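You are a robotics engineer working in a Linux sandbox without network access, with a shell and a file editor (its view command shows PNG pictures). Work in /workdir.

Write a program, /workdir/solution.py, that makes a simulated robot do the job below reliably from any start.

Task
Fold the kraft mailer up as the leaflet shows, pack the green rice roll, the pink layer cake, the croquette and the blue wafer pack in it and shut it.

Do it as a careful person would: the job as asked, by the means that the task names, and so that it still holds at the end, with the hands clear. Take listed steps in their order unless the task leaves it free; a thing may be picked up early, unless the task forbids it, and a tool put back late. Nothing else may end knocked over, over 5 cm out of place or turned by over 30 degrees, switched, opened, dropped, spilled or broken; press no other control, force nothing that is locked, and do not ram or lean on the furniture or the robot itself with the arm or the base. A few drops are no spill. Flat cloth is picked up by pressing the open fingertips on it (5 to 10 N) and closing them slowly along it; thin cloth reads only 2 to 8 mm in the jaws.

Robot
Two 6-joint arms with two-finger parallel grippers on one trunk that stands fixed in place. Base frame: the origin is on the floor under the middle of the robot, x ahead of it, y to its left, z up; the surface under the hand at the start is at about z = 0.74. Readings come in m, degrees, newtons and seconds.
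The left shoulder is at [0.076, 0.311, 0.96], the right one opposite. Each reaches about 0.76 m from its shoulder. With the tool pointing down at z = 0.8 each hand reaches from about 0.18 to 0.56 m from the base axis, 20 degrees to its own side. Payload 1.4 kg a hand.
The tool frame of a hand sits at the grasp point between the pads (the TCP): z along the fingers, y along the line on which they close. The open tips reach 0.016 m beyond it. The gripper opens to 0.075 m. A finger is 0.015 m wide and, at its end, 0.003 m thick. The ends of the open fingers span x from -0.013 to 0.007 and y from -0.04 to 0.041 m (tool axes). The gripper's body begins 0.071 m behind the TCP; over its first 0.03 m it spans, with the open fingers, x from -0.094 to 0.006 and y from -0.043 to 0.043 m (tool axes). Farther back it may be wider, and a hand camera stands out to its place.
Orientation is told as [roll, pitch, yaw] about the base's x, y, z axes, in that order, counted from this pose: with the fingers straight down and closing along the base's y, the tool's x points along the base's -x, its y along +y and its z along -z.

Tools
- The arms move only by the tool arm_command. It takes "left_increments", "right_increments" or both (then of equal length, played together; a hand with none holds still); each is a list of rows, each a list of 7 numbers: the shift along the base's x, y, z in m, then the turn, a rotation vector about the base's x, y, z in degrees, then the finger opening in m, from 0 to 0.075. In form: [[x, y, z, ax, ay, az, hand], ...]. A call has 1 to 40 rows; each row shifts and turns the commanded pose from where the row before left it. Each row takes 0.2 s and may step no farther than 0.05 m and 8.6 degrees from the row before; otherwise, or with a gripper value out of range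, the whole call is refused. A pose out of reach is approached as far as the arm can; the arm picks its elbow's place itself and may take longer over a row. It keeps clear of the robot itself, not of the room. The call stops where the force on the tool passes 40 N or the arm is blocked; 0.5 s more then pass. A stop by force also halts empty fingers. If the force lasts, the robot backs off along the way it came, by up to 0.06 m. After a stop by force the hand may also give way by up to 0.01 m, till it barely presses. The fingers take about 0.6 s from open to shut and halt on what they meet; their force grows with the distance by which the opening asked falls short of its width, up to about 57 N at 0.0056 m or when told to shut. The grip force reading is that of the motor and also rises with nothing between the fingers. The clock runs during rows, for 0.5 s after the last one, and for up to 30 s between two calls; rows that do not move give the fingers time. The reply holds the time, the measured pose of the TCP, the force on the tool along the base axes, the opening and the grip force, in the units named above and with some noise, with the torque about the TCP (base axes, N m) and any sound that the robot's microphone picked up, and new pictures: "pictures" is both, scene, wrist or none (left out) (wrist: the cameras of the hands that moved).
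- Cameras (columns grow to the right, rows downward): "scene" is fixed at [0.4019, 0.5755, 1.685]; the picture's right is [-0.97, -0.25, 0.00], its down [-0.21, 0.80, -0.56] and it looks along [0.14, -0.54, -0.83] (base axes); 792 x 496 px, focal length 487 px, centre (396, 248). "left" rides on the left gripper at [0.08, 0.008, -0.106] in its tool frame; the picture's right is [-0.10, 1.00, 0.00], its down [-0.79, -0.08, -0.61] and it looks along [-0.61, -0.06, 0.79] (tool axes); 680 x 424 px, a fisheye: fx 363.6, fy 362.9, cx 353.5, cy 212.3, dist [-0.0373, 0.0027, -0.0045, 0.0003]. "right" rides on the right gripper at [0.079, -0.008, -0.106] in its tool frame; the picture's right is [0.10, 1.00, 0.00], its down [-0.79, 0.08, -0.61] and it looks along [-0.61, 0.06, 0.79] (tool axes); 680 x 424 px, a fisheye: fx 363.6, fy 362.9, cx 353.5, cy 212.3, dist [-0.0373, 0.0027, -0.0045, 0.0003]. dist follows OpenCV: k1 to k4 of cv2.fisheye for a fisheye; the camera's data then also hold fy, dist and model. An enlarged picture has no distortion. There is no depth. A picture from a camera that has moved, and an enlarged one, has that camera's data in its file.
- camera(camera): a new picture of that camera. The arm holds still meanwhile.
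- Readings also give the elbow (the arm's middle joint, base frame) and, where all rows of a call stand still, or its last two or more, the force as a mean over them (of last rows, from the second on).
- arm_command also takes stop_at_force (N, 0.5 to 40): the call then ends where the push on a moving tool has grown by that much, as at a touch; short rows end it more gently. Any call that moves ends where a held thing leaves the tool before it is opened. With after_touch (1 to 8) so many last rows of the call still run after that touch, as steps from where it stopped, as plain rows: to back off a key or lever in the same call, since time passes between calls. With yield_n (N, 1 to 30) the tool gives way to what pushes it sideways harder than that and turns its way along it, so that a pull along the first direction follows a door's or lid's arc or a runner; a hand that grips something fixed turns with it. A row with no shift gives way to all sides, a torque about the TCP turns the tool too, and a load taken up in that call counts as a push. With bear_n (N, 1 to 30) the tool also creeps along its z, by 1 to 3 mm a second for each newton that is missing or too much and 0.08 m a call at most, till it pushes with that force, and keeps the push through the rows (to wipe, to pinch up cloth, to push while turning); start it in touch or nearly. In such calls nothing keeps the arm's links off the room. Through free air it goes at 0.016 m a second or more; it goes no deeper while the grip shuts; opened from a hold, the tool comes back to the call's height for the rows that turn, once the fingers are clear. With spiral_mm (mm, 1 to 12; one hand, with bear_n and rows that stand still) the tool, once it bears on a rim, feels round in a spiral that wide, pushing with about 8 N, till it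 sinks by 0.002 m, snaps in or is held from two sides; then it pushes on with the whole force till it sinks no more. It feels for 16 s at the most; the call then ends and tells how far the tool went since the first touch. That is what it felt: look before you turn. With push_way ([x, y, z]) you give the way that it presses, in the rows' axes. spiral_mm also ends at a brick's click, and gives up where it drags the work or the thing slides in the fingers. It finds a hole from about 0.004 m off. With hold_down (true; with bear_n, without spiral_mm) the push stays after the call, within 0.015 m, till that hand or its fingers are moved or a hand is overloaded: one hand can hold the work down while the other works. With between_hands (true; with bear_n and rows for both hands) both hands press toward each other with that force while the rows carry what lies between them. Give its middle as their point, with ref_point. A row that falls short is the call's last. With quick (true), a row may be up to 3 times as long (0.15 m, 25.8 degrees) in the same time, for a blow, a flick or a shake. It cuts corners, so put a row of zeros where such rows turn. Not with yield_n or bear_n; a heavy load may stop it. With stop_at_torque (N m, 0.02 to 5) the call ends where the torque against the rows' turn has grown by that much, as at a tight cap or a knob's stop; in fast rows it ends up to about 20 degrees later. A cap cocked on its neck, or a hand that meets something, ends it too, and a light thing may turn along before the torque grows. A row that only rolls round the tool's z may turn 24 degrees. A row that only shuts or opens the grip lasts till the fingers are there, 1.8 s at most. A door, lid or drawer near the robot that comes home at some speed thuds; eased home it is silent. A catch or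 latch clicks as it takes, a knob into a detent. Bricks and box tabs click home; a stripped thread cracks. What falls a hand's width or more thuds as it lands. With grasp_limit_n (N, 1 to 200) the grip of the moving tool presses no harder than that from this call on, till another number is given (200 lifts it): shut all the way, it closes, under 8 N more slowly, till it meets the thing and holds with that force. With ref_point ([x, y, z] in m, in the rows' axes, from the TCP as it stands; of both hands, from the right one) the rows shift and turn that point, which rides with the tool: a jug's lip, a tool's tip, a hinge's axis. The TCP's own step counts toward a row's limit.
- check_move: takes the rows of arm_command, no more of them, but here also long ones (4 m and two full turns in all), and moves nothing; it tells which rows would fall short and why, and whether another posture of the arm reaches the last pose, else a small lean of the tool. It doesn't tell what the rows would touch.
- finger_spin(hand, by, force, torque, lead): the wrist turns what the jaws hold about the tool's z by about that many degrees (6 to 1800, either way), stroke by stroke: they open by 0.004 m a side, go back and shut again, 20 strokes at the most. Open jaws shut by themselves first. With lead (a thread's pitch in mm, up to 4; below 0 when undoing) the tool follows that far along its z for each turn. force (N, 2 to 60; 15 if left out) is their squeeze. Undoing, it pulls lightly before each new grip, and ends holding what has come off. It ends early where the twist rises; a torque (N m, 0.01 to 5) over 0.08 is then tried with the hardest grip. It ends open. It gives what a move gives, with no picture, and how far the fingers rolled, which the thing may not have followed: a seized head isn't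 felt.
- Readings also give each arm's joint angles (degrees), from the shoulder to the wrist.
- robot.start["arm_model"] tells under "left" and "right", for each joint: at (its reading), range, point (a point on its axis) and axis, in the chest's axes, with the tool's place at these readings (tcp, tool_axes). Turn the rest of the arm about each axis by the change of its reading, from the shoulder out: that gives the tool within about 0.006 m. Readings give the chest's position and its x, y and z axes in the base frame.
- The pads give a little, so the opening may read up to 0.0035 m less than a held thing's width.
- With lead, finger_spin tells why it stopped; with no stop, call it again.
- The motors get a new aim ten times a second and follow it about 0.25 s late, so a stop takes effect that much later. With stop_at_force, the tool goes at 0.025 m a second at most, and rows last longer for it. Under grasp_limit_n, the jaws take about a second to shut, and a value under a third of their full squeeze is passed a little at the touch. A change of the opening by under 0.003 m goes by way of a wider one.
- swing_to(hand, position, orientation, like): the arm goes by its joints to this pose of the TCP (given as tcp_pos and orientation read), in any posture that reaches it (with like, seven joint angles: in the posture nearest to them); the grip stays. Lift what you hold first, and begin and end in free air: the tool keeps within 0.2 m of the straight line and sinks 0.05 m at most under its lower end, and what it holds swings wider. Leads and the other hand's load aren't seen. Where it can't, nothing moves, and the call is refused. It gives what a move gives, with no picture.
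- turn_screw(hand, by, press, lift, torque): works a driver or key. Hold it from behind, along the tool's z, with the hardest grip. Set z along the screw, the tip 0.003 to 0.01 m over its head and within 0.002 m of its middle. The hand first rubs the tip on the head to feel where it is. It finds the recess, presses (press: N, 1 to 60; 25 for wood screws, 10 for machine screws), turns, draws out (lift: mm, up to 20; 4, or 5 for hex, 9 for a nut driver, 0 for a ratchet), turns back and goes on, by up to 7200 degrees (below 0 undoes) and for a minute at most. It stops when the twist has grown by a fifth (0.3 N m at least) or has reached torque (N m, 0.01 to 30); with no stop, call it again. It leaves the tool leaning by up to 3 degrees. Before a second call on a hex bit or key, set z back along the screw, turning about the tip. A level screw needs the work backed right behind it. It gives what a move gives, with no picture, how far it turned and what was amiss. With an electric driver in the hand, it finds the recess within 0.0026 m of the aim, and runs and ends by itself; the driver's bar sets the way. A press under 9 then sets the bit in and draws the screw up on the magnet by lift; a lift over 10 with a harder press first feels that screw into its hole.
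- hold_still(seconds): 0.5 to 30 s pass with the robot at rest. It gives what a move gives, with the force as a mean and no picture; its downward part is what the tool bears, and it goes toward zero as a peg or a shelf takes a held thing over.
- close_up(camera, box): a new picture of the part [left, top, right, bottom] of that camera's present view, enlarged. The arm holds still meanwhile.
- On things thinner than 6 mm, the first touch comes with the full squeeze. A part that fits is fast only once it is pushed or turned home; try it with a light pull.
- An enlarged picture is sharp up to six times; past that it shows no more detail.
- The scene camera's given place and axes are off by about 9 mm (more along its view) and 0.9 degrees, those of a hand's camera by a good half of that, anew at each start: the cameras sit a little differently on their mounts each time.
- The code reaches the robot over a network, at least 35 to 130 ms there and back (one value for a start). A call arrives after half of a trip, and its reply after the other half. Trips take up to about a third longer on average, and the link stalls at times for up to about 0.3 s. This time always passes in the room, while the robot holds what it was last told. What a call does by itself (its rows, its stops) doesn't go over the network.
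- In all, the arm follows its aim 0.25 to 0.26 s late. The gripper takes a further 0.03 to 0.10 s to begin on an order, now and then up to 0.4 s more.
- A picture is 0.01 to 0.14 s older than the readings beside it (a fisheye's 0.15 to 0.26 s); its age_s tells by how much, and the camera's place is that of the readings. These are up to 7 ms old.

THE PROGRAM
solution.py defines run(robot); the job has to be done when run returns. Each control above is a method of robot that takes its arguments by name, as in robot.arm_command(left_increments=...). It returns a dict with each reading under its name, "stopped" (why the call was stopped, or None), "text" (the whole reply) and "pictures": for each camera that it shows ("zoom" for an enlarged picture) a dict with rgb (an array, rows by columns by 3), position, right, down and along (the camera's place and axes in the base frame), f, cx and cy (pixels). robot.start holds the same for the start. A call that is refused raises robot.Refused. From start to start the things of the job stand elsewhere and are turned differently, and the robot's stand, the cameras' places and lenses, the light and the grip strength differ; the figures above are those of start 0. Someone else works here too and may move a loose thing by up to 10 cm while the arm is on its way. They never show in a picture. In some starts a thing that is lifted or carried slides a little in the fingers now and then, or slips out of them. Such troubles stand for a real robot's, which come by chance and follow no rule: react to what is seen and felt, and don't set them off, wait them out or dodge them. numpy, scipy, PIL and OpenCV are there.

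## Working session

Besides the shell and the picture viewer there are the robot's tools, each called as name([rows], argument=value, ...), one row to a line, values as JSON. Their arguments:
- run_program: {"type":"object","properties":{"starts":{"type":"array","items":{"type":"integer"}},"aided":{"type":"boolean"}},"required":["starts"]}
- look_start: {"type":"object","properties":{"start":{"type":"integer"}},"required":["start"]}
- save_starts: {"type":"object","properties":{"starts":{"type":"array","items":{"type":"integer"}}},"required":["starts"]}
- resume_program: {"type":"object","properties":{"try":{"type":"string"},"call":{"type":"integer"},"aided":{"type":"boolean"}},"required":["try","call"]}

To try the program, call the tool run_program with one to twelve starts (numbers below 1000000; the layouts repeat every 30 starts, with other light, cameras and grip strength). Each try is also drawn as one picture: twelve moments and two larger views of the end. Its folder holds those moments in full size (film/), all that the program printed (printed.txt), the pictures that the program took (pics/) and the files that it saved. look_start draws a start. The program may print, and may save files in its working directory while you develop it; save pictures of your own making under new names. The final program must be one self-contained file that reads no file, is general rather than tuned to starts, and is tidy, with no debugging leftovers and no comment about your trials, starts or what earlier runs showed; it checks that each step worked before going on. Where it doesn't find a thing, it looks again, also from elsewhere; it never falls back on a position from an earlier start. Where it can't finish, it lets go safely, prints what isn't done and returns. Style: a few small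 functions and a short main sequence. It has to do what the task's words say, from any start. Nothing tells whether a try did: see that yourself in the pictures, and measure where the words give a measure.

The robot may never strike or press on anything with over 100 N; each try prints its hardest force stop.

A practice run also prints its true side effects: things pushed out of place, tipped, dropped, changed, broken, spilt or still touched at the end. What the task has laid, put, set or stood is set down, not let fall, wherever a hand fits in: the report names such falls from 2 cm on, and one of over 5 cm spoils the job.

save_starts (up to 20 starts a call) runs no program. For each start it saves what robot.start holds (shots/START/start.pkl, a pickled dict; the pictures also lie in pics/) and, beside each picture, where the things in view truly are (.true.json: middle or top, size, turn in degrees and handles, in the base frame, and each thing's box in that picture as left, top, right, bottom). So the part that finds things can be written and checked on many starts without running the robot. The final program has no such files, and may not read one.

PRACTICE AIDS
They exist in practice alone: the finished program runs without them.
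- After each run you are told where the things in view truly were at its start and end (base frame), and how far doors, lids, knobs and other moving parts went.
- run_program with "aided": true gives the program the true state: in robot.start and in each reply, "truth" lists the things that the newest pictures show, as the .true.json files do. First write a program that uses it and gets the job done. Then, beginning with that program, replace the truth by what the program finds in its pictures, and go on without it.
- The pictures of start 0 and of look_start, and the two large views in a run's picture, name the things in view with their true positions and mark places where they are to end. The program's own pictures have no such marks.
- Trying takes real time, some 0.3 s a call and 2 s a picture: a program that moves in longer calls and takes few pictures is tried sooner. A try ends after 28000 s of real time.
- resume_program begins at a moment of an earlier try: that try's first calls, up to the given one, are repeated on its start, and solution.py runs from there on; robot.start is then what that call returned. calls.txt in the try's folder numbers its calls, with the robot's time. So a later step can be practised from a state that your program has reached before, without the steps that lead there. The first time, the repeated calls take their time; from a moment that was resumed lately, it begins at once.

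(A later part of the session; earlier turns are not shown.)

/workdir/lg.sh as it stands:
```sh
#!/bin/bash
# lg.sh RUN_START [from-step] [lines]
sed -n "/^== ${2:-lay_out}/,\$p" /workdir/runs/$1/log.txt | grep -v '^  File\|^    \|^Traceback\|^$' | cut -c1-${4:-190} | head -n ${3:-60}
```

```bash
cd /workdir; cp -r src tmp/src_124; ./lg.sh 124_start120 pack 70 150; cat src/i_pack.py
```

```text
== pack 278
280 l158 r141 0.81 E(442,2,-92) T-E(8,-6,-1)
pick green rice roll 0.06 (array([502.8, 391.9, 753.5]), -67, np.float64(0.91)) [0.519, 0.379, 0.754] -67.0 lean 0
pick green rice roll 0.026 (array([510.9, 421.3, 753.5]), -66, np.float64(0.9)) [0.528, 0.408, 0.754] -66.0 lean 0
pick green rice roll 0.06 (array([512. , 421. , 753.5]), -66, np.float64(0.9)) [0.528, 0.408, 0.754] -66.0 lean 0
pick green rice roll 0.026 (array([510.7, 420.7, 753.5]), -66, np.float64(0.88)) [0.528, 0.408, 0.754] -66.0 lean 0
304 l0 r146 0.44 E(442,3,-92) T-E(8,-7,-1)
308 l124 1.00 E(444,3,-92) T-E(6,-7,-1)
held green rice roll 0.0277 (array([ 5.8, -0.9,  6.5]), -87, np.float64(0.78))
318 l125 1.00 E(446,1,-90) T-E(6,-7,-1)
packed green rice roll (array([-42.4,  28.8,  12. ]), 87, np.float64(0.93))
pick pink layer cake 0.06 (array([579.2, 418.7, 753.5]), -75, np.float64(0.9)) [0.594, 0.405, 0.754] -76.0 lean 6
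pick pink layer cake 0.06 (array([579.1, 421.6, 753.5]), -75, np.float64(0.93)) [0.594, 0.405, 0.754] -76.0 lean 25
pick pink layer cake 0.026 (array([577. , 424.7, 753.5]), -75, np.float64(0.91)) [0.594, 0.405, 0.754] -76.0 lean 25
341 l36 r174 0.61 E(445,2,-89) T-E(7,-8,-2)
345 l83 0.99 E(446,0,-88) T-E(6,-6,-3)
held pink layer cake 0.0333 (array([0.3, 0.9, 6.5]), -85, np.float64(0.83))
  ! 348  the left forearm leant on something, up to 5 N
  ! 349  the left forearm leant on something, up to 5 N
351 l91 0.99 E(446,-2,-88) T-E(7,-6,-3)
held pink layer cake 0.0332 (array([0.5, 0.5, 6.5]), -84, np.float64(0.83))
  ! 354  the left forearm leant on something, up to 5 N
  ! 355  the left forearm leant on something, up to 5 N
357 l88 0.99 E(448,-3,-88) T-E(6,-6,-2)
held pink layer cake 0.0332 (array([0.5, 0.4, 6.5]), -85, np.float64(0.82))
  ! 360  the left forearm leant on something, up to 5 N
  ! 361  the left forearm leant on something, up to 5 N
363 l89 0.99 E(448,-4,-88) T-E(7,-6,-2)
held pink layer cake 0.0332 (array([-0. ,  0.7,  6.5]), -84, np.float64(0.84))
  ! 366  the left forearm leant on something, up to 5 N
  ! 367  the left forearm leant on something, up to 5 N
RETRY pack the pink layer cake would not go into the box
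385 l125 r181 s232 0.64 E(447,-3,-89) T-E(8,-7,-1) tuck 0/8
387 l118 r181 0.78 E(447,-4,-89) T-E(8,-6,-1) tuck 0/8
pick pink layer cake 0.06 (array([575.9, 421.6, 753.5]), -75, np.float64(0.91)) [0.592, 0.408, 0.754] -76.0 lean 6
  MISS 394 left 0.017 [-10.  79.  15.  82.  89. -44.]
  ! 395 stopped in row 14 (left hand): the force on the tool passed its limit at 40 N (the reading 
RETRY pack a hand was stopped on its way
  MISS 396 left 0.004 [-13.  82.  15.  82.  90. -18.]
  MISS 399 left 0.027 [-11.  70.  15.  88.  90. -23.]
  ! 400  left hand out of reach, approached as far as the arm can: row 1 (row 1: the arm can't take that pose from this posture; short by 0
406 l183 r181 s257 0.65 E(448,-4,-89) T-E(7,-6,-1) tuck 0/9
408 l175 r187 0.82 E(447,-4,-89) T-E(8,-6,-1) tuck 0/9
pick pink layer cake 0.06 (array([568.7, 427.3, 753.5]), -72, np.float64(0.9)) [0.583, 0.413, 0.754] -73.0 lean 6
pick pink layer cake 0.026 (array([568.3, 427.7, 753.5]), -72, np.float64(0.88)) [0.583, 0.413, 0.754] -73.0 lean 6
pick croquette 0.06 (array([ 605.1, -400.5,  753.5]), 54, np.float64(0.96)) [0.605, -0.408, 0.754] 52.0 lean 25
pick croquette 0.026 (array([ 605.7, -399.2,  753.5]), 54, np.float64(0.96)) [0.605, -0.408, 0.754] 52.0 lean 25
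439 l199 r165 0.69 E(448,-2,-89) T-E(7,-8,-1)
443 r66 0.99 E(451,3,-90) T-E(4,-13,0) tuck 0/9
held croquette 0.028 (array([ 3.7, -3.9,  6.5]), 84, np.float64(0.67))
453 r77 1.00 E(458,7,-92) T-E(4,-11,-0) tuck -0/9
packed croquette (array([24.6, 23.5, 12. ]), 86, np.float64(0.87))
pick blue wafer pack 0.06 (array([ 537.8, -358. ,  753.5]), 64, np.float64(0.87)) [0.54, -0.364, 0.753] 62.0 lean 0
pick blue wafer pack 0.06 (array([ 537.4, -358.6,  753.5]), 63, np.float64(0.87)) [0.54, -0.364, 0.753] 62.0 lean 0
pick blue wafer pack 0.026 (array([ 537.2, -358.2,  753.5]), 63, np.float64(0.85)) [0.54, -0.364, 0.753] 62.0 lean 0
476 l189 r14 0.57 E(454,5,-91) T-E(8,-9,-1)
480 r64 0.98 E(459,2,-92) T-E(3,-6,-0) tuck -0/9
held blue wafer pack 0.0316 (array([-4.8, -1.1,  6.5]), 88, np.float64(0.86))
490 r82 0.96 E(454,1,-94) T-E(4,-5,0) tuck -1/9
packed blue wafer pack (array([ 22.8, -11.7,  12. ]), 87, np.float64(0.85))
pick pink layer cake 0.06 (array([568.3, 428.8, 753.5]), -73, np.float64(0.9)) [0.583, 0.413, 0.754] -73.0 lean 6
pick pink layer cake 0.026 (array([567.8, 430.3, 753.5]), -72, np.float64(0.88)) [0.583, 0.413, 0.754] -73.0 lean 6
pick pink layer cake 0.06 (array([568.2, 429.2, 753.5]), -73, np.float64(0.9)) [0.583, 0.413, 0.754] -73.0 lean 6
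pick pink layer cake 0.026 (array([568.4, 430.3, 753.5]), -69, np.float64(0.85)) [0.583, 0.413, 0.754] -73.0 lean 6
pick pink layer cake 0.06 (array([569. , 430. , 753.5]), -72, np.float64(0.9)) [0.584, 0.413, 0.754] -73.0 lean 6
pick pink layer cake 0.026 (array([568.7, 430.2, 753.5]), -72, np.float64(0.87)) [0.584, 0.413, 0.754] -73.0 lean 6
pick pink layer cake 0.06 (array([569.3, 430.3, 753.5]), -72, np.float64(0.9)) [0.584, 0.413, 0.754] -73.0 lean 6
pick pink layer cake 0.026 (array([568.9, 429.8, 753.5]), -73, np.float64(0.88)) [0.584, 0.413, 0.754] -73.0 lean 6
pick pink layer cake 0.06 (array([569.1, 429. , 753.5]), -73, np.float64(0.9)) [0.584, 0.413, 0.754] -73.0 lean 6
pick pink layer cake 0.026 (array([569.2, 430.8, 753.5]), -69, np.float64(0.85)) [0.584, 0.413, 0.754] -73.0 lean 6


# ---------------------------------------------------------------- packing

class Snack:
    """A snack's hand, hue and least colour strength, size, the shape of its coloured part, and its u in the box."""

    def __init__(self, name, hand, hue, strength, size, corner, foot, u):
        self.name, self.hand, self.hue, self.strength, self.u = name, hand, hue, strength, u
        self.size = np.array(size) / 1000
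        ball = unit(np.array([p for p in np.ndindex(3, 3, 3) if p != (1, 1, 1)]) - 1) * corner / 1000
        core = np.array(list(np.ndindex(2, 2, 2))) * 2 - 1
        self.shape = (core[:, None] * (self.size / 2 - corner / 1000) + ball).reshape(-1, 3)
        self.shape[:, 2] = np.maximum(self.shape[:, 2], foot / 1000 - self.size[2] / 2)

    def patches(self, picture):
        """The convex outlines of the patches of this snack's colour."""
        log = np.log(cv2.GaussianBlur(picture['rgb'].astype(np.float32), (0, 0), 0.8) + 8)
        colour = ((log[..., 0] - log[..., 1]) + 1j * (log[..., 2] - log[..., 1])) * np.exp(-1j * np.radians(self.hue))
        least = max(self.strength, np.percentile(colour.real, 90) + 0.1)
        mask = (colour.real > least) & (np.abs(colour.imag) < 0.44 * colour.real) & (log.max(2) > 3.6)
        mask = (cv2.blur(mask.astype(np.float32), (3, 3)) > 0.4).astype(np.uint8)
        near = int(0.016 * picture['f'] / max(picture['position'][2] - TABLE, 0.1))
        count, groups = cv2.connectedComponents(cv2.dilate(mask, np.ones((near, near))))
        patches = [np.argwhere((groups == k) & (mask > 0))[:, ::-1] for k in range(1, count)]
        return [cv2.convexHull(np.ascontiguousarray(p, np.int32))[:, 0] + 0.5 for p in patches if len(p) > 25]

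    def find(self, belief, picture, z=TABLE + 0.0135):
        """The snack's middle, the yaw of its length, and how well its patch fits (0 to 1); None if it is not seen."""
        cam, best = belief.camera(picture)[0], None

        def footprint(pixels):
            m = cv2.moments(cv2.convexHull((1000 * on_plane(cam, pixels, z)[:, :2]).astype(np.float32)))
            spread = np.sqrt(np.abs(np.linalg.eigvalsh([[m['mu20'], m['mu11']], [m['mu11'], m['mu02']]])) / max(m['m00'], 1))
            return (np.array([m['m10'], m['m01'], 0.0]) / max(m['m00'], 1) / 1000 + UP * z,
                    np.degrees(np.arctan2(2 * m['mu11'], m['mu20'] - m['mu02'])) / 2, spread + 1e-3)

        for patch in self.patches(picture):
            seen = middle, yaw, _ = footprint(patch)
            if not (0.12 < middle[0] < 0.85 and abs(middle[1]) < 0.7):
                continue
            for _ in range(6):
                drawn = footprint(project(cam, middle + self.shape @ spin(UP, yaw).T))
                middle, yaw = middle + seen[0] - drawn[0], yaw + np.clip(wrap(2 * (seen[1] - drawn[1])) / 2, -15, 15)
            fit = np.prod(np.minimum(seen[2] / drawn[2], drawn[2] / seen[2]))
            if fit > 0.35 and (best is None or fit > best[2]):
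                best = middle, yaw, fit
        return best


SNACKS = [Snack('green rice roll', 'left', -114, 0.35, (66, 28, 21), 8, 0, -43),
          Snack('pink layer cake', 'left', 28, 0.34, (54, 32, 20), 1, 12, -46),
          Snack('croquette', 'right', -68, 0.62, (66, 27, 21), 10, 0, 29),
          Snack('blue wafer pack', 'right', 124, 0.26, (61, 32, 18), 3, 0, 29)]


def spot(rig, snack, *cameras):
    """The best sight of a snack in new pictures of these cameras, or None."""
    sights = [snack.find(rig.belief, rig.picture(camera)) for camera in cameras]
    return max([sight for sight in sights if sight], key=lambda sight: sight[2], default=None)


def search(rig, snack):
    """Look for a snack from several places until it is seen."""
    side = SIDE[snack.hand]
    for x, y, camera in ((0.38, 0.38, -AHEAD), (0.36, 0.25, side * LEFT), (0.34, 0.45, side * LEFT - AHEAD),
                         (0.34, 0.3, -side * LEFT - AHEAD), (0.45, 0.3, -AHEAD)):
        rig.travel({snack.hand: (np.array([x, side * y, 0.98]), tool_axes(UP, camera), 0.0)})
        sight = spot(rig, snack, snack.hand)
        if not sight or sight[2] < 0.6:
            sight = max([s for s in (sight, spot(rig, snack, 'scene')) if s], key=lambda s: s[2], default=None)
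        if sight:
            return sight
    raise Failed(f'the {snack.name} was not found')


def grip_axes(hand, sight):
    """The most upright way of the hand to span a snack that lies so; None if it is out of reach."""
    tip, yaw = sight[0] - UP * 0.0065, sight[1]
    home, card = unit((hand.chain.points[1] - tip) * [1, 1, 0]), hand.belief.card()
    for lean, tilt, twist in ((0, 0, 0), (0, 6, 0), (12, 6, 0), (24, 8, 0), (24, 10, 12), (30, 10, 20), (34, 10, 27)):
        for way in sorted((spin(UP, yaw + half) @ AHEAD for half in (0, 180)), key=lambda way: -way @ home):
            way = spin(UP, np.clip(np.degrees(np.arcsin(np.cross(way, home)[2])), -twist, twist)) @ way
            across = np.cross(UP, way)
            axes = spin(way, -tilt * np.sign(across @ home)) @ tool_axes(leaning(way, lean), way)
            if all(card.clears(tip + UP * z, axes) and hand.reaches(tip + UP * z, axes) for z in (0.0, 0.06)):
                return axes
    return None


def lower(rig, name, tip, slack):
    """Go gently down to a point. Returns whether the fingertips got to within so much of its height."""
    rig.move({name: [(tip, None, None)]}, speed=0.007)
    return rig.hands[name].pose()[0][2] < tip[2] + slack


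def holds(rig, snack):
    hand = rig.hands[snack.hand]
    return 0.014 < hand.opening < snack.size[1] + 0.008 and hand.squeeze > 4


def pick(rig, snack, sight, spare):
    """Close in on a snack, looking on the way, and take it with fingers this much wider. Returns whether it is held."""
    name, height = snack.hand, 0.06
    for _ in range(6):
        tip = sight[0] * [1, 1, 0] + UP * (TABLE + 0.007)
        axes = grip_axes(rig.hands[name], sight)
        if axes is None:
            return False
        across = unit(axes[:, 1] * [1, 1, 0])
        askew = abs(across @ spin(UP, sight[1]) @ AHEAD)
        rig.travel({name: (tip + UP * height, axes, snack.size[1] + spare + 0.02 * askew)})
        before, sight = sight, spot(rig, snack, name)
        log('pick', snack.name, height, sight and (sight[0] * 1000, round(sight[1]), round(sight[2], 2)), rig.robot.seen.get(snack.name, {}).get('centre'), rig.robot.seen.get(snack.name, {}).get('yaw'), 'lean', round(np.degrees(np.arccos(-axes[2, 2]))))  #D
        if not sight:
            return False
        shift = sight[0] - before[0]
        if abs(shift @ across) > 0.009 or np.linalg.norm(shift) > 0.02 or abs(wrap(2 * (sight[1] - before[1]))) > 16:
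            rig.move({name: [(tip + UP * 0.06, None, None)]})
            height = 0.06
        elif height > 0.03:
            height = 0.026
        else:
            tip += (shift + across * (shift @ across)) / 2
            if lower(rig, name, tip, 0.009):
                rig.move({name: [(None, None, 0.0)]}, grasp_limit_n=14, rest=2)
            rig.move({name: [(tip + UP * 0.04, None, None)]}, speed=0.012)
            return holds(rig, snack)
    return False


def set_down(rig, snack, tip):
    """Lower a held snack until it lies, open the fingers a little and draw them out along their length."""
    name, hand = snack.hand, rig.hands[snack.hand]
    lower(rig, name, tip, 1.0)
    rig.move({name: [(None, None, hand.opening + more) for more in (0.0, 0.004, 0.008)]}, grasp_limit_n=200, rest=1)
    rig.move({name: [(tip - 0.04 * hand.aim[1][:, 2], None, None)]}, speed=0.02)


def packing_pose(rig, name, lean, row):
    """A function that gives the pose of a hand that is to reach a row of the box, at any place about the box."""
    def pose(u, v, z):
        card = rig.belief.card()
        return card.at(u, v, z), tool_axes(slanted(card, name, lean, 21 if row > 0 else 5), card.way(-SIDE[name], 0)), None

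    return pose


def lay_in(rig, snack, pose, v):
    """From over the box, lower a snack where there is most room, move it over to its place and set it down."""
    name, hand, belief, u = snack.hand, rig.hands[snack.hand], rig.belief, snack.u
    for _ in range(4):
        if not holds(rig, snack):
            return
        rig.move({name: [pose(u, -18, 95)]})
        picture = rig.picture(name)
        belief.loosen(8, 4)
        belief.update([picture])
        tip = hand.pose()[0]
        sight = snack.find(belief, picture, tip[2] + 0.0065)
        off = np.clip(1000 * (sight[0] - tip) @ belief.card().axes[:, 0] - 4 * SIDE[name], -20, 20) if sight else 0.0
        log('held', snack.name, round(hand.opening, 4), sight and (belief.card().local(sight[0]) - belief.card().local(tip), round(sight[1]), round(sight[2], 2)))  #D
        way_in = np.sign(u) * 44 - off, min(v, 16)
        rig.move({name: [pose(*way_in, 80)]})
        if all(lower(rig, name, pose(*way_in, z)[0], 0.008) for z in (46, 19)):
            rig.move({name: [pose(u - off, v, 19)]}, speed=0.008)
            set_down(rig, snack, pose(u - off, v, 8 if v > 0 else 4)[0])
            rig.move({name: [pose(u, -18, 100)]})
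            return
    raise Failed(f'the {snack.name} would not go into the box')


def place(rig, snack):
    """Carry a snack low and wide of the lid's wing to the box and lay it in, or else back to where it lay."""
    name, hand, own = snack.hand, rig.hands[snack.hand], -SIDE[snack.hand]
    (tip, axes), card = hand.aim, rig.belief.card()
    row = -19 if any(other.hand == name for other in SNACKS if other.name in rig.packed) else 33
    pose = packing_pose(rig, name, min(np.degrees(np.arcsin(-axes[2, 0])), 22), row)
    wide = tip + card.way(own, 0) * max(260 - own * card.local(tip)[0], 0) / 1000
    way = [(tip, axes, None), (wide, axes, None), pose(own * 260, -40, 48)]
    try:
        for goal in way[1:]:
            rig.travel({name: goal})
        if not rig.look(*HANDS, mm=4).near(*box_place(rig)):
            raise Failed('the box has been moved')
        way += [pose(own * 180, -20, 48), pose(own * 160, -20, 95)]
        rig.move({name: way[3:]})
        lay_in(rig, snack, pose, row)
    except Failed:
        if holds(rig, snack):
            rig.move({name: [(np.maximum(hand.aim[0], [0, -1, way[-1][0][2]]), None, None)]})
            for goal in way[::-1]:
                rig.travel({name: goal})
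            set_down(rig, snack, tip - UP * 0.04)
        raise


def slide(rig, name, point, axes, way, force):
    """Press the shut fingertips on a point and move them on by a way, with what lies under them."""
    rig.travel({name: (point + UP * 0.05, axes, 0.0)})
    rig.move({name: [(point + UP * 0.025, None, None)]})
    lower(rig, name, point - UP * 0.004, 1.0)
    rig.move({name: [(point, None, None, -force * UP), (point + way, None, None, force * (0.5 * unit(way) - UP))]}, speed=0.01)
    rig.lift_off(name, 0.06)


def coax(rig, snack, sight):
    """Draw a snack that lies beyond the hand's grasp nearer, with its tray or else by its top. Returns its new sight."""
    name, hand = snack.hand, rig.hands[snack.hand]
    home = (hand.chain.points[1] - sight[0]) * [1, 1, 0]
    way = unit(home) * np.clip(np.linalg.norm(home) - 0.545, 0.04, 0.08)
    axes = hand.within_reach(sight[0] + UP * 0.03, tool_axes(UP, SIDE[name] * np.cross(home, UP) + 0.3 * home), 0.49)
    rig.travel({name: (sight[0] + 0.03 * unit(home) + UP * 0.04, axes, 0.0)})
    middle, yaw, _ = spot(rig, snack, name) or sight
    beside = spin(UP, yaw) @ LEFT * 0.036
    beside *= np.sign(beside @ home)
    slide(rig, name, middle + beside - UP * 0.01, axes, way, 7)
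    sight = search(rig, snack)
    log('coax', snack.name, middle * 1000, way * 1000, sight[0] * 1000)  #D
    if (sight[0] - middle) @ way > 0.35 * way @ way:
        rig.strokes_back.append((name, middle + beside / 2 - UP * 0.01 + 0.8 * way, axes, -way, 7))
        return sight
    slide(rig, name, sight[0] + UP * snack.size[2] / 2, axes, 0.035 * unit(way), 4)
    return search(rig, snack)


def too_far(rig, snack, sight, spare):
    """Whether a snack would be beyond the hand's grasp if it lay so much farther from the shoulder."""
    hand = rig.hands[snack.hand]
    away = unit((sight[0] - hand.chain.points[1]) * [1, 1, 0])
    return not in_box(rig, sight) and grip_axes(hand, (sight[0] + spare * away, sight[1])) is None


def in_box(rig, sight):
    return bool(sight) and (np.abs(rig.belief.card().local(sight[0])[:2]) < [88, 58]).all()


def pack_one(rig, snack, tries):
    """Make one try at packing a snack. Returns whether it is then seen to lie in the box."""
    sight = search(rig, snack)
    for _ in range(3 * (tries > 0)):
        if too_far(rig, snack, sight, 0.008 * tries):
            sight = coax(rig, snack, sight)
    if not in_box(rig, sight) and pick(rig, snack, sight, (0.03, 0.03, 0.013)[tries % 3]):
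        place(rig, snack)
        picture = rig.picture(snack.hand)
        rig.belief.loosen(5, 3)
        rig.belief.update([picture])
        sight = snack.find(rig.belief, picture, TABLE + 0.012)
        log('packed', snack.name, sight and (rig.belief.card().local(sight[0]), round(sight[1]), round(sight[2], 2)))  #D
    rig.move({snack.hand: [(np.maximum(rig.hands[snack.hand].aim[0], [0, -1, 0.86]), None, None)]})
    rig.park(snack.hand)
    return in_box(rig, sight)


def pack(rig):
    """Pack the snacks in turn; one that is far off or will not come waits until the others are in."""
    centre_box(rig)
    for tries in range(6):
        for snack in SNACKS:
            if snack.name not in rig.packed and pack_one(rig, snack, tries):
                rig.packed.add(snack.name)
    for snack in SNACKS:
        if snack.name not in rig.packed:
            raise Failed(f'the {snack.name} could not be packed')


def overhang(rig, name, viewer):
    """How far the outermost snack on a hand's side reaches towards its wall, and its top, as the other hand sees it."""
    rig.travel({viewer: (*packing_pose(rig, viewer, 10, 0)(-SIDE[viewer] * 110, 0, 120)[:2], 0.075)})
    picture = rig.picture(viewer)
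    rig.belief.loosen(3, 2)
    rig.belief.update([picture])
    rig.park(viewer)
    card, ends = rig.belief.card(), []
    for snack in SNACKS:
        sight = snack.find(rig.belief, picture, TABLE + 0.012)
        if snack.hand == name and in_box(rig, sight) and sight[2] > 0.6:
            along = -SIDE[name] * card.local(sight[0] + snack.shape @ spin(UP, sight[1]).T)[:, 0]
            ends.append((along.max(), *card.local(sight[0])[:2], 1000 * snack.size[2] + 1))
    log('lanes', name, np.array(ends).round().tolist())  #D
    return max(ends, default=(0, 0, 0, 0))


def clear_lanes(rig):
    """Slide a snack that lies where a wing of the lid is to come down inwards; the other hand keeps the box back."""
    for name, other, limit in (('left', 'right', 80), ('right', 'left', 69)):
        for _ in range(2):
            end, u, v, top = overhang(rig, name, other)
            if end <= limit:
                break
            card, pose, side = rig.belief.card(), packing_pose(rig, name, 10, v), SIDE[name]
            axes = tool_axes(slanted(card, other, 45, 0), card.way(side, 0))
            rig.travel({name: (*pose(u, -18, 105)[:2], 0.0), other: (card.at(side * 135, 0, 70), axes, 0.075)})
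            rig.move({other: [(card.at(side * 94, 0, 28), None, None)]}, speed=0.015)
            slide(rig, name, *pose(u, v, top)[:2], card.way(side, 0) * (end - limit + 8) / 1000, 4)
            rig.move({name: [pose(u, -18, 105)], other: [(card.at(side * 135, 0, 70), None, None)]})
            rig.park(*HANDS)
    centre_box(rig)


def return_trays(rig):
    """Slide a tray that was drawn nearer back to where it stood."""
    while rig.strokes_back:
        stroke = rig.strokes_back.pop()
        slide(rig, *stroke)
        rig.park(stroke[0])
```

```bash
cd /workdir; ls src; wc -l src/*.py; ./lg.sh 124_start120 pack 120 220
```

```text
a_geom.py
b_card.py
c_belief.py
d_rig.py
e_find.py
f_flat.py
g_walls.py
h_sides.py
i_pack.py
j_lid.py
k_main.py
  138 src/a_geom.py
  143 src/b_card.py
  288 src/c_belief.py
  222 src/d_rig.py
   55 src/e_find.py
   73 src/f_flat.py
  284 src/g_walls.py
  229 src/h_sides.py
  307 src/i_pack.py
  163 src/j_lid.py
   50 src/k_main.py
 1952 total
== pack 278
280 l158 r141 0.81 E(442,2,-92) T-E(8,-6,-1)
pick green rice roll 0.06 (array([502.8, 391.9, 753.5]), -67, np.float64(0.91)) [0.519, 0.379, 0.754] -67.0 lean 0
pick green rice roll 0.026 (array([510.9, 421.3, 753.5]), -66, np.float64(0.9)) [0.528, 0.408, 0.754] -66.0 lean 0
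pick green rice roll 0.06 (array([512. , 421. , 753.5]), -66, np.float64(0.9)) [0.528, 0.408, 0.754] -66.0 lean 0
pick green rice roll 0.026 (array([510.7, 420.7, 753.5]), -66, np.float64(0.88)) [0.528, 0.408, 0.754] -66.0 lean 0
304 l0 r146 0.44 E(442,3,-92) T-E(8,-7,-1)
308 l124 1.00 E(444,3,-92) T-E(6,-7,-1)
held green rice roll 0.0277 (array([ 5.8, -0.9,  6.5]), -87, np.float64(0.78))
318 l125 1.00 E(446,1,-90) T-E(6,-7,-1)
packed green rice roll (array([-42.4,  28.8,  12. ]), 87, np.float64(0.93))
pick pink layer cake 0.06 (array([579.2, 418.7, 753.5]), -75, np.float64(0.9)) [0.594, 0.405, 0.754] -76.0 lean 6
pick pink layer cake 0.06 (array([579.1, 421.6, 753.5]), -75, np.float64(0.93)) [0.594, 0.405, 0.754] -76.0 lean 25
pick pink layer cake 0.026 (array([577. , 424.7, 753.5]), -75, np.float64(0.91)) [0.594, 0.405, 0.754] -76.0 lean 25
341 l36 r174 0.61 E(445,2,-89) T-E(7,-8,-2)
345 l83 0.99 E(446,0,-88) T-E(6,-6,-3)
held pink layer cake 0.0333 (array([0.3, 0.9, 6.5]), -85, np.float64(0.83))
  ! 348  the left forearm leant on something, up to 5 N
  ! 349  the left forearm leant on something, up to 5 N
351 l91 0.99 E(446,-2,-88) T-E(7,-6,-3)
held pink layer cake 0.0332 (array([0.5, 0.5, 6.5]), -84, np.float64(0.83))
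  ! 354  the left forearm leant on something, up to 5 N
  ! 355  the left forearm leant on something, up to 5 N
357 l88 0.99 E(448,-3,-88) T-E(6,-6,-2)
held pink layer cake 0.0332 (array([0.5, 0.4, 6.5]), -85, np.float64(0.82))
  ! 360  the left forearm leant on something, up to 5 N
  ! 361  the left forearm leant on something, up to 5 N
363 l89 0.99 E(448,-4,-88) T-E(7,-6,-2)
held pink layer cake 0.0332 (array([-0. ,  0.7,  6.5]), -84, np.float64(0.84))
  ! 366  the left forearm leant on something, up to 5 N
  ! 367  the left forearm leant on something, up to 5 N
RETRY pack the pink layer cake would not go into the box
385 l125 r181 s232 0.64 E(447,-3,-89) T-E(8,-7,-1) tuck 0/8
387 l118 r181 0.78 E(447,-4,-89) T-E(8,-6,-1) tuck 0/8
pick pink layer cake 0.06 (array([575.9, 421.6, 753.5]), -75, np.float64(0.91)) [0.592, 0.408, 0.754] -76.0 lean 6
  MISS 394 left 0.017 [-10.  79.  15.  82.  89. -44.]
  ! 395 stopped in row 14 (left hand): the force on the tool passed its limit at 40 N (the reading 
RETRY pack a hand was stopped on its way
  MISS 396 left 0.004 [-13.  82.  15.  82.  90. -18.]
  MISS 399 left 0.027 [-11.  70.  15.  88.  90. -23.]
  ! 400  left hand out of reach, approached as far as the arm can: row 1 (row 1: the arm can't take that pose from this posture; short by 0
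406 l183 r181 s257 0.65 E(448,-4,-89) T-E(7,-6,-1) tuck 0/9
408 l175 r187 0.82 E(447,-4,-89) T-E(8,-6,-1) tuck 0/9
pick pink layer cake 0.06 (array([568.7, 427.3, 753.5]), -72, np.float64(0.9)) [0.583, 0.413, 0.754] -73.0 lean 6
pick pink layer cake 0.026 (array([568.3, 427.7, 753.5]), -72, np.float64(0.88)) [0.583, 0.413, 0.754] -73.0 lean 6
pick croquette 0.06 (array([ 605.1, -400.5,  753.5]), 54, np.float64(0.96)) [0.605, -0.408, 0.754] 52.0 lean 25
pick croquette 0.026 (array([ 605.7, -399.2,  753.5]), 54, np.float64(0.96)) [0.605, -0.408, 0.754] 52.0 lean 25
439 l199 r165 0.69 E(448,-2,-89) T-E(7,-8,-1)
443 r66 0.99 E(451,3,-90) T-E(4,-13,0) tuck 0/9
held croquette 0.028 (array([ 3.7, -3.9,  6.5]), 84, np.float64(0.67))
453 r77 1.00 E(458,7,-92) T-E(4,-11,-0) tuck -0/9
packed croquette (array([24.6, 23.5, 12. ]), 86, np.float64(0.87))
pick blue wafer pack 0.06 (array([ 537.8, -358. ,  753.5]), 64, np.float64(0.87)) [0.54, -0.364, 0.753] 62.0 lean 0
pick blue wafer pack 0.06 (array([ 537.4, -358.6,  753.5]), 63, np.float64(0.87)) [0.54, -0.364, 0.753] 62.0 lean 0
pick blue wafer pack 0.026 (array([ 537.2, -358.2,  753.5]), 63, np.float64(0.85)) [0.54, -0.364, 0.753] 62.0 lean 0
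476 l189 r14 0.57 E(454,5,-91) T-E(8,-9,-1)
480 r64 0.98 E(459,2,-92) T-E(3,-6,-0) tuck -0/9
held blue wafer pack 0.0316 (array([-4.8, -1.1,  6.5]), 88, np.float64(0.86))
490 r82 0.96 E(454,1,-94) T-E(4,-5,0) tuck -1/9
packed blue wafer pack (array([ 22.8, -11.7,  12. ]), 87, np.float64(0.85))
pick pink layer cake 0.06 (array([568.3, 428.8, 753.5]), -73, np.float64(0.9)) [0.583, 0.413, 0.754] -73.0 lean 6
pick pink layer cake 0.026 (array([567.8, 430.3, 753.5]), -72, np.float64(0.88)) [0.583, 0.413, 0.754] -73.0 lean 6
pick pink layer cake 0.06 (array([568.2, 429.2, 753.5]), -73, np.float64(0.9)) [0.583, 0.413, 0.754] -73.0 lean 6
pick pink layer cake 0.026 (array([568.4, 430.3, 753.5]), -69, np.float64(0.85)) [0.583, 0.413, 0.754] -73.0 lean 6
pick pink layer cake 0.06 (array([569. , 430. , 753.5]), -72, np.float64(0.9)) [0.584, 0.413, 0.754] -73.0 lean 6
pick pink layer cake 0.026 (array([568.7, 430.2, 753.5]), -72, np.float64(0.87)) [0.584, 0.413, 0.754] -73.0 lean 6
pick pink layer cake 0.06 (array([569.3, 430.3, 753.5]), -72, np.float64(0.9)) [0.584, 0.413, 0.754] -73.0 lean 6
pick pink layer cake 0.026 (array([568.9, 429.8, 753.5]), -73, np.float64(0.88)) [0.584, 0.413, 0.754] -73.0 lean 6
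pick pink layer cake 0.06 (array([569.1, 429. , 753.5]), -73, np.float64(0.9)) [0.584, 0.413, 0.754] -73.0 lean 6
pick pink layer cake 0.026 (array([569.2, 430.8, 753.5]), -69, np.float64(0.85)) [0.584, 0.413, 0.754] -73.0 lean 6
RETRY pack the pink layer cake could not be packed
567 l200 r164 s173 0.59 E(451,4,-93) T-E(7,-8,-1) tuck -1/9
FAILED the pink layer cake could not be packed
```

```bash
cd /workdir; cat src/*pack*.py
```

```text
# ---------------------------------------------------------------- packing

class Snack:
    """A snack's hand, hue and least colour strength, size, the shape of its coloured part, and its u in the box."""

    def __init__(self, name, hand, hue, strength, size, corner, foot, u):
        self.name, self.hand, self.hue, self.strength, self.u = name, hand, hue, strength, u
        self.size = np.array(size) / 1000
        ball = unit(np.array([p for p in np.ndindex(3, 3, 3) if p != (1, 1, 1)]) - 1) * corner / 1000
        core = np.array(list(np.ndindex(2, 2, 2))) * 2 - 1
        self.shape = (core[:, None] * (self.size / 2 - corner / 1000) + ball).reshape(-1, 3)
        self.shape[:, 2] = np.maximum(self.shape[:, 2], foot / 1000 - self.size[2] / 2)

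    def patches(self, picture):
        """The convex outlines of the patches of this snack's colour."""
        log = np.log(cv2.GaussianBlur(picture['rgb'].astype(np.float32), (0, 0), 0.8) + 8)
        colour = ((log[..., 0] - log[..., 1]) + 1j * (log[..., 2] - log[..., 1])) * np.exp(-1j * np.radians(self.hue))
        least = max(self.strength, np.percentile(colour.real, 90) + 0.1)
        mask = (colour.real > least) & (np.abs(colour.imag) < 0.44 * colour.real) & (log.max(2) > 3.6)
        mask = (cv2.blur(mask.astype(np.float32), (3, 3)) > 0.4).astype(np.uint8)
        near = int(0.016 * picture['f'] / max(picture['position'][2] - TABLE, 0.1))
        count, groups = cv2.connectedComponents(cv2.dilate(mask, np.ones((near, near))))
        patches = [np.argwhere((groups == k) & (mask > 0))[:, ::-1] for k in range(1, count)]
        return [cv2.convexHull(np.ascontiguousarray(p, np.int32))[:, 0] + 0.5 for p in patches if len(p) > 25]

    def find(self, belief, picture, z=TABLE + 0.0135):
        """The snack's middle, the yaw of its length, and how well its patch fits (0 to 1); None if it is not seen."""
        cam, best = belief.camera(picture)[0], None

        def footprint(pixels):
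            m = cv2.moments(cv2.convexHull((1000 * on_plane(cam, pixels, z)[:, :2]).astype(np.float32)))
            spread = np.sqrt(np.abs(np.linalg.eigvalsh([[m['mu20'], m['mu11']], [m['mu11'], m['mu02']]])) / max(m['m00'], 1))
            return (np.array([m['m10'], m['m01'], 0.0]) / max(m['m00'], 1) / 1000 + UP * z,
                    np.degrees(np.arctan2(2 * m['mu11'], m['mu20'] - m['mu02'])) / 2, spread + 1e-3)

        for patch in self.patches(picture):
            seen = middle, yaw, _ = footprint(patch)
            if not (0.12 < middle[0] < 0.85 and abs(middle[1]) < 0.7):
                continue
            for _ in range(6):
                drawn = footprint(project(cam, middle + self.shape @ spin(UP, yaw).T))
                middle, yaw = middle + seen[0] - drawn[0], yaw + np.clip(wrap(2 * (seen[1] - drawn[1])) / 2, -15, 15)
            fit = np.prod(np.minimum(seen[2] / drawn[2], drawn[2] / seen[2]))
            if fit > 0.35 and (best is None or fit > best[2]):
                best = middle, yaw, fit
        return best


SNACKS = [Snack('green rice roll', 'left', -114, 0.35, (66, 28, 21), 8, 0, -43),
          Snack('pink layer cake', 'left', 28, 0.34, (54, 32, 20), 1, 12, -46),
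          Snack('croquette', 'right', -68, 0.62, (66, 27, 21), 10, 0, 29),
          Snack('blue wafer pack', 'right', 124, 0.26, (61, 32, 18), 3, 0, 29)]


def spot(rig, snack, *cameras):
    """The best sight of a snack in new pictures of these cameras, or None."""
    sights = [snack.find(rig.belief, rig.picture(camera)) for camera in cameras]
    return max([sight for sight in sights if sight], key=lambda sight: sight[2], default=None)


def search(rig, snack):
    """Look for a snack from several places until it is seen."""
    side = SIDE[snack.hand]
    for x, y, camera in ((0.38, 0.38, -AHEAD), (0.36, 0.25, side * LEFT), (0.34, 0.45, side * LEFT - AHEAD),
                         (0.34, 0.3, -side * LEFT - AHEAD), (0.45, 0.3, -AHEAD)):
        rig.travel({snack.hand: (np.array([x, side * y, 0.98]), tool_axes(UP, camera), 0.0)})
        sight = spot(rig, snack, snack.hand)
        if not sight or sight[2] < 0.6:
            sight = max([s for s in (sight, spot(rig, snack, 'scene')) if s], key=lambda s: s[2], default=None)
        if sight:
            return sight
    raise Failed(f'the {snack.name} was not found')


def grip_axes(hand, sight):
    """The most upright way of the hand to span a snack that lies so; None if it is out of reach."""
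    tip, yaw = sight[0] - UP * 0.0065, sight[1]
    home, card = unit((hand.chain.points[1] - tip) * [1, 1, 0]), hand.belief.card()
    for lean, tilt, twist in ((0, 0, 0), (0, 6, 0), (12, 6, 0), (24, 8, 0), (24, 10, 12), (30, 10, 20), (34, 10, 27)):
        for way in sorted((spin(UP, yaw + half) @ AHEAD for half in (0, 180)), key=lambda way: -way @ home):
            way = spin(UP, np.clip(np.degrees(np.arcsin(np.cross(way, home)[2])), -twist, twist)) @ way
            across = np.cross(UP, way)
            axes = spin(way, -tilt * np.sign(across @ home)) @ tool_axes(leaning(way, lean), way)
            if all(card.clears(tip + UP * z, axes) and hand.reaches(tip + UP * z, axes) for z in (0.0, 0.06)):
                return axes
    return None


def lower(rig, name, tip, slack):
    """Go gently down to a point. Returns whether the fingertips got to within so much of its height."""
    rig.move({name: [(tip, None, None)]}, speed=0.007)
    return rig.hands[name].pose()[0][2] < tip[2] + slack


def holds(rig, snack):
    hand = rig.hands[snack.hand]
    return 0.014 < hand.opening < snack.size[1] + 0.008 and hand.squeeze > 4


def pick(rig, snack, sight, spare):
    """Close in on a snack, looking on the way, and take it with fingers this much wider. Returns whether it is held."""
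    name, height = snack.hand, 0.06
    for _ in range(6):
        tip = sight[0] * [1, 1, 0] + UP * (TABLE + 0.007)
        axes = grip_axes(rig.hands[name], sight)
        if axes is None:
            return False
        across = unit(axes[:, 1] * [1, 1, 0])
        askew = abs(across @ spin(UP, sight[1]) @ AHEAD)
        rig.travel({name: (tip + UP * height, axes, snack.size[1] + spare + 0.02 * askew)})
        before, sight = sight, spot(rig, snack, name)
        log('pick', snack.name, height, sight and (sight[0] * 1000, round(sight[1]), round(sight[2], 2)), rig.robot.seen.get(snack.name, {}).get('centre'), rig.robot.seen.get(snack.name, {}).get('yaw'), 'lean', round(np.degrees(np.arccos(-axes[2, 2]))))  #D
        if not sight:
            return False
        shift = sight[0] - before[0]
        if abs(shift @ across) > 0.009 or np.linalg.norm(shift) > 0.02 or abs(wrap(2 * (sight[1] - before[1]))) > 16:
            rig.move({name: [(tip + UP * 0.06, None, None)]})
            height = 0.06
        elif height > 0.03:
            height = 0.026
        else:
            tip += (shift + across * (shift @ across)) / 2
            if lower(rig, name, tip, 0.009):
                rig.move({name: [(None, None, 0.0)]}, grasp_limit_n=14, rest=2)
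            rig.move({name: [(tip + UP * 0.04, None, None)]}, speed=0.012)
            return holds(rig, snack)
    return False


def set_down(rig, snack, tip):
    """Lower a held snack until it lies, open the fingers a little and draw them out along their length."""
    name, hand = snack.hand, rig.hands[snack.hand]
    lower(rig, name, tip, 1.0)
    rig.move({name: [(None, None, hand.opening + more) for more in (0.0, 0.004, 0.008)]}, grasp_limit_n=200, rest=1)
    rig.move({name: [(tip - 0.04 * hand.aim[1][:, 2], None, None)]}, speed=0.02)


def packing_pose(rig, name, lean, row):
    """A function that gives the pose of a hand that is to reach a row of the box, at any place about the box."""
    def pose(u, v, z):
        card = rig.belief.card()
        return card.at(u, v, z), tool_axes(slanted(card, name, lean, 21 if row > 0 else 5), card.way(-SIDE[name], 0)), None

    return pose


def lay_in(rig, snack, pose, v):
    """From over the box, lower a snack where there is most room, move it over to its place and set it down."""
    name, hand, belief, u = snack.hand, rig.hands[snack.hand], rig.belief, snack.u
    for _ in range(4):
        if not holds(rig, snack):
            return
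        rig.move({name: [pose(u, -18, 95)]})
        picture = rig.picture(name)
        belief.loosen(8, 4)
        belief.update([picture])
        tip = hand.pose()[0]
        sight = snack.find(belief, picture, tip[2] + 0.0065)
        off = np.clip(1000 * (sight[0] - tip) @ belief.card().axes[:, 0] - 4 * SIDE[name], -20, 20) if sight else 0.0
        log('held', snack.name, round(hand.opening, 4), sight and (belief.card().local(sight[0]) - belief.card().local(tip), round(sight[1]), round(sight[2], 2)))  #D
        way_in = np.sign(u) * 44 - off, min(v, 16)
        rig.move({name: [pose(*way_in, 80)]})
        if all(lower(rig, name, pose(*way_in, z)[0], 0.008) for z in (46, 19)):
            rig.move({name: [pose(u - off, v, 19)]}, speed=0.008)
            set_down(rig, snack, pose(u - off, v, 8 if v > 0 else 4)[0])
            rig.move({name: [pose(u, -18, 100)]})
            return
    raise Failed(f'the {snack.name} would not go into the box')


def place(rig, snack):
    """Carry a snack low and wide of the lid's wing to the box and lay it in, or else back to where it lay."""
    name, hand, own = snack.hand, rig.hands[snack.hand], -SIDE[snack.hand]
    (tip, axes), card = hand.aim, rig.belief.card()
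    row = -19 if any(other.hand == name for other in SNACKS if other.name in rig.packed) else 33
    pose = packing_pose(rig, name, min(np.degrees(np.arcsin(-axes[2, 0])), 22), row)
    wide = tip + card.way(own, 0) * max(260 - own * card.local(tip)[0], 0) / 1000
    way = [(tip, axes, None), (wide, axes, None), pose(own * 260, -40, 48)]
    try:
        for goal in way[1:]:
            rig.travel({name: goal})
        if not rig.look(*HANDS, mm=4).near(*box_place(rig)):
            raise Failed('the box has been moved')
        way += [pose(own * 180, -20, 48), pose(own * 160, -20, 95)]
        rig.move({name: way[3:]})
        lay_in(rig, snack, pose, row)
    except Failed:
        if holds(rig, snack):
            rig.move({name: [(np.maximum(hand.aim[0], [0, -1, way[-1][0][2]]), None, None)]})
            for goal in way[::-1]:
                rig.travel({name: goal})
            set_down(rig, snack, tip - UP * 0.04)
        raise


def slide(rig, name, point, axes, way, force):
    """Press the shut fingertips on a point and move them on by a way, with what lies under them."""
    rig.travel({name: (point + UP * 0.05, axes, 0.0)})
    rig.move({name: [(point + UP * 0.025, None, None)]})
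    lower(rig, name, point - UP * 0.004, 1.0)
    rig.move({name: [(point, None, None, -force * UP), (point + way, None, None, force * (0.5 * unit(way) - UP))]}, speed=0.01)
    rig.lift_off(name, 0.06)


def coax(rig, snack, sight):
    """Draw a snack that lies beyond the hand's grasp nearer, with its tray or else by its top. Returns its new sight."""
    name, hand = snack.hand, rig.hands[snack.hand]
    home = (hand.chain.points[1] - sight[0]) * [1, 1, 0]
    way = unit(home) * np.clip(np.linalg.norm(home) - 0.545, 0.04, 0.08)
    axes = hand.within_reach(sight[0] + UP * 0.03, tool_axes(UP, SIDE[name] * np.cross(home, UP) + 0.3 * home), 0.49)
    rig.travel({name: (sight[0] + 0.03 * unit(home) + UP * 0.04, axes, 0.0)})
    middle, yaw, _ = spot(rig, snack, name) or sight
    beside = spin(UP, yaw) @ LEFT * 0.036
    beside *= np.sign(beside @ home)
    slide(rig, name, middle + beside - UP * 0.01, axes, way, 7)
    sight = search(rig, snack)
    log('coax', snack.name, middle * 1000, way * 1000, sight[0] * 1000)  #D
    if (sight[0] - middle) @ way > 0.35 * way @ way:
        rig.strokes_back.append((name, middle + beside / 2 - UP * 0.01 + 0.8 * way, axes, -way, 7))
        return sight
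    slide(rig, name, sight[0] + UP * snack.size[2] / 2, axes, 0.035 * unit(way), 4)
    return search(rig, snack)


def too_far(rig, snack, sight, spare):
    """Whether a snack would be beyond the hand's grasp if it lay so much farther from the shoulder."""
    hand = rig.hands[snack.hand]
    away = unit((sight[0] - hand.chain.points[1]) * [1, 1, 0])
    return not in_box(rig, sight) and grip_axes(hand, (sight[0] + spare * away, sight[1])) is None


def in_box(rig, sight):
    return bool(sight) and (np.abs(rig.belief.card().local(sight[0])[:2]) < [88, 58]).all()


def pack_one(rig, snack, tries):
    """Make one try at packing a snack. Returns whether it is then seen to lie in the box."""
    sight = search(rig, snack)
    for _ in range(3 * (tries > 0)):
        if too_far(rig, snack, sight, 0.008 * tries):
            sight = coax(rig, snack, sight)
    if not in_box(rig, sight) and pick(rig, snack, sight, (0.03, 0.03, 0.013)[tries % 3]):
        place(rig, snack)
        picture = rig.picture(snack.hand)
        rig.belief.loosen(5, 3)
        rig.belief.update([picture])
        sight = snack.find(rig.belief, picture, TABLE + 0.012)
        log('packed', snack.name, sight and (rig.belief.card().local(sight[0]), round(sight[1]), round(sight[2], 2)))  #D
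    rig.move({snack.hand: [(np.maximum(rig.hands[snack.hand].aim[0], [0, -1, 0.86]), None, None)]})
    rig.park(snack.hand)
    return in_box(rig, sight)


def pack(rig):
    """Pack the snacks in turn; one that is far off or will not come waits until the others are in."""
    centre_box(rig)
    for tries in range(6):
        for snack in SNACKS:
            if snack.name not in rig.packed and pack_one(rig, snack, tries):
                rig.packed.add(snack.name)
    for snack in SNACKS:
        if snack.name not in rig.packed:
            raise Failed(f'the {snack.name} could not be packed')


def overhang(rig, name, viewer):
    """How far the outermost snack on a hand's side reaches towards its wall, and its top, as the other hand sees it."""
    rig.travel({viewer: (*packing_pose(rig, viewer, 10, 0)(-SIDE[viewer] * 110, 0, 120)[:2], 0.075)})
    picture = rig.picture(viewer)
    rig.belief.loosen(3, 2)
    rig.belief.update([picture])
    rig.park(viewer)
    card, ends = rig.belief.card(), []
    for snack in SNACKS:
        sight = snack.find(rig.belief, picture, TABLE + 0.012)
        if snack.hand == name and in_box(rig, sight) and sight[2] > 0.6:
            along = -SIDE[name] * card.local(sight[0] + snack.shape @ spin(UP, sight[1]).T)[:, 0]
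            ends.append((along.max(), *card.local(sight[0])[:2], 1000 * snack.size[2] + 1))
    log('lanes', name, np.array(ends).round().tolist())  #D
    return max(ends, default=(0, 0, 0, 0))


def clear_lanes(rig):
    """Slide a snack that lies where a wing of the lid is to come down inwards; the other hand keeps the box back."""
    for name, other, limit in (('left', 'right', 80), ('right', 'left', 69)):
        for _ in range(2):
            end, u, v, top = overhang(rig, name, other)
            if end <= limit:
                break
            card, pose, side = rig.belief.card(), packing_pose(rig, name, 10, v), SIDE[name]
            axes = tool_axes(slanted(card, other, 45, 0), card.way(side, 0))
            rig.travel({name: (*pose(u, -18, 105)[:2], 0.0), other: (card.at(side * 135, 0, 70), axes, 0.075)})
            rig.move({other: [(card.at(side * 94, 0, 28), None, None)]}, speed=0.015)
            slide(rig, name, *pose(u, v, top)[:2], card.way(side, 0) * (end - limit + 8) / 1000, 4)
            rig.move({name: [pose(u, -18, 105)], other: [(card.at(side * 135, 0, 70), None, None)]})
            rig.park(*HANDS)
    centre_box(rig)


def return_trays(rig):
    """Slide a tray that was drawn nearer back to where it stood."""
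    while rig.strokes_back:
        stroke = rig.strokes_back.pop()
        slide(rig, *stroke)
        rig.park(stroke[0])
```

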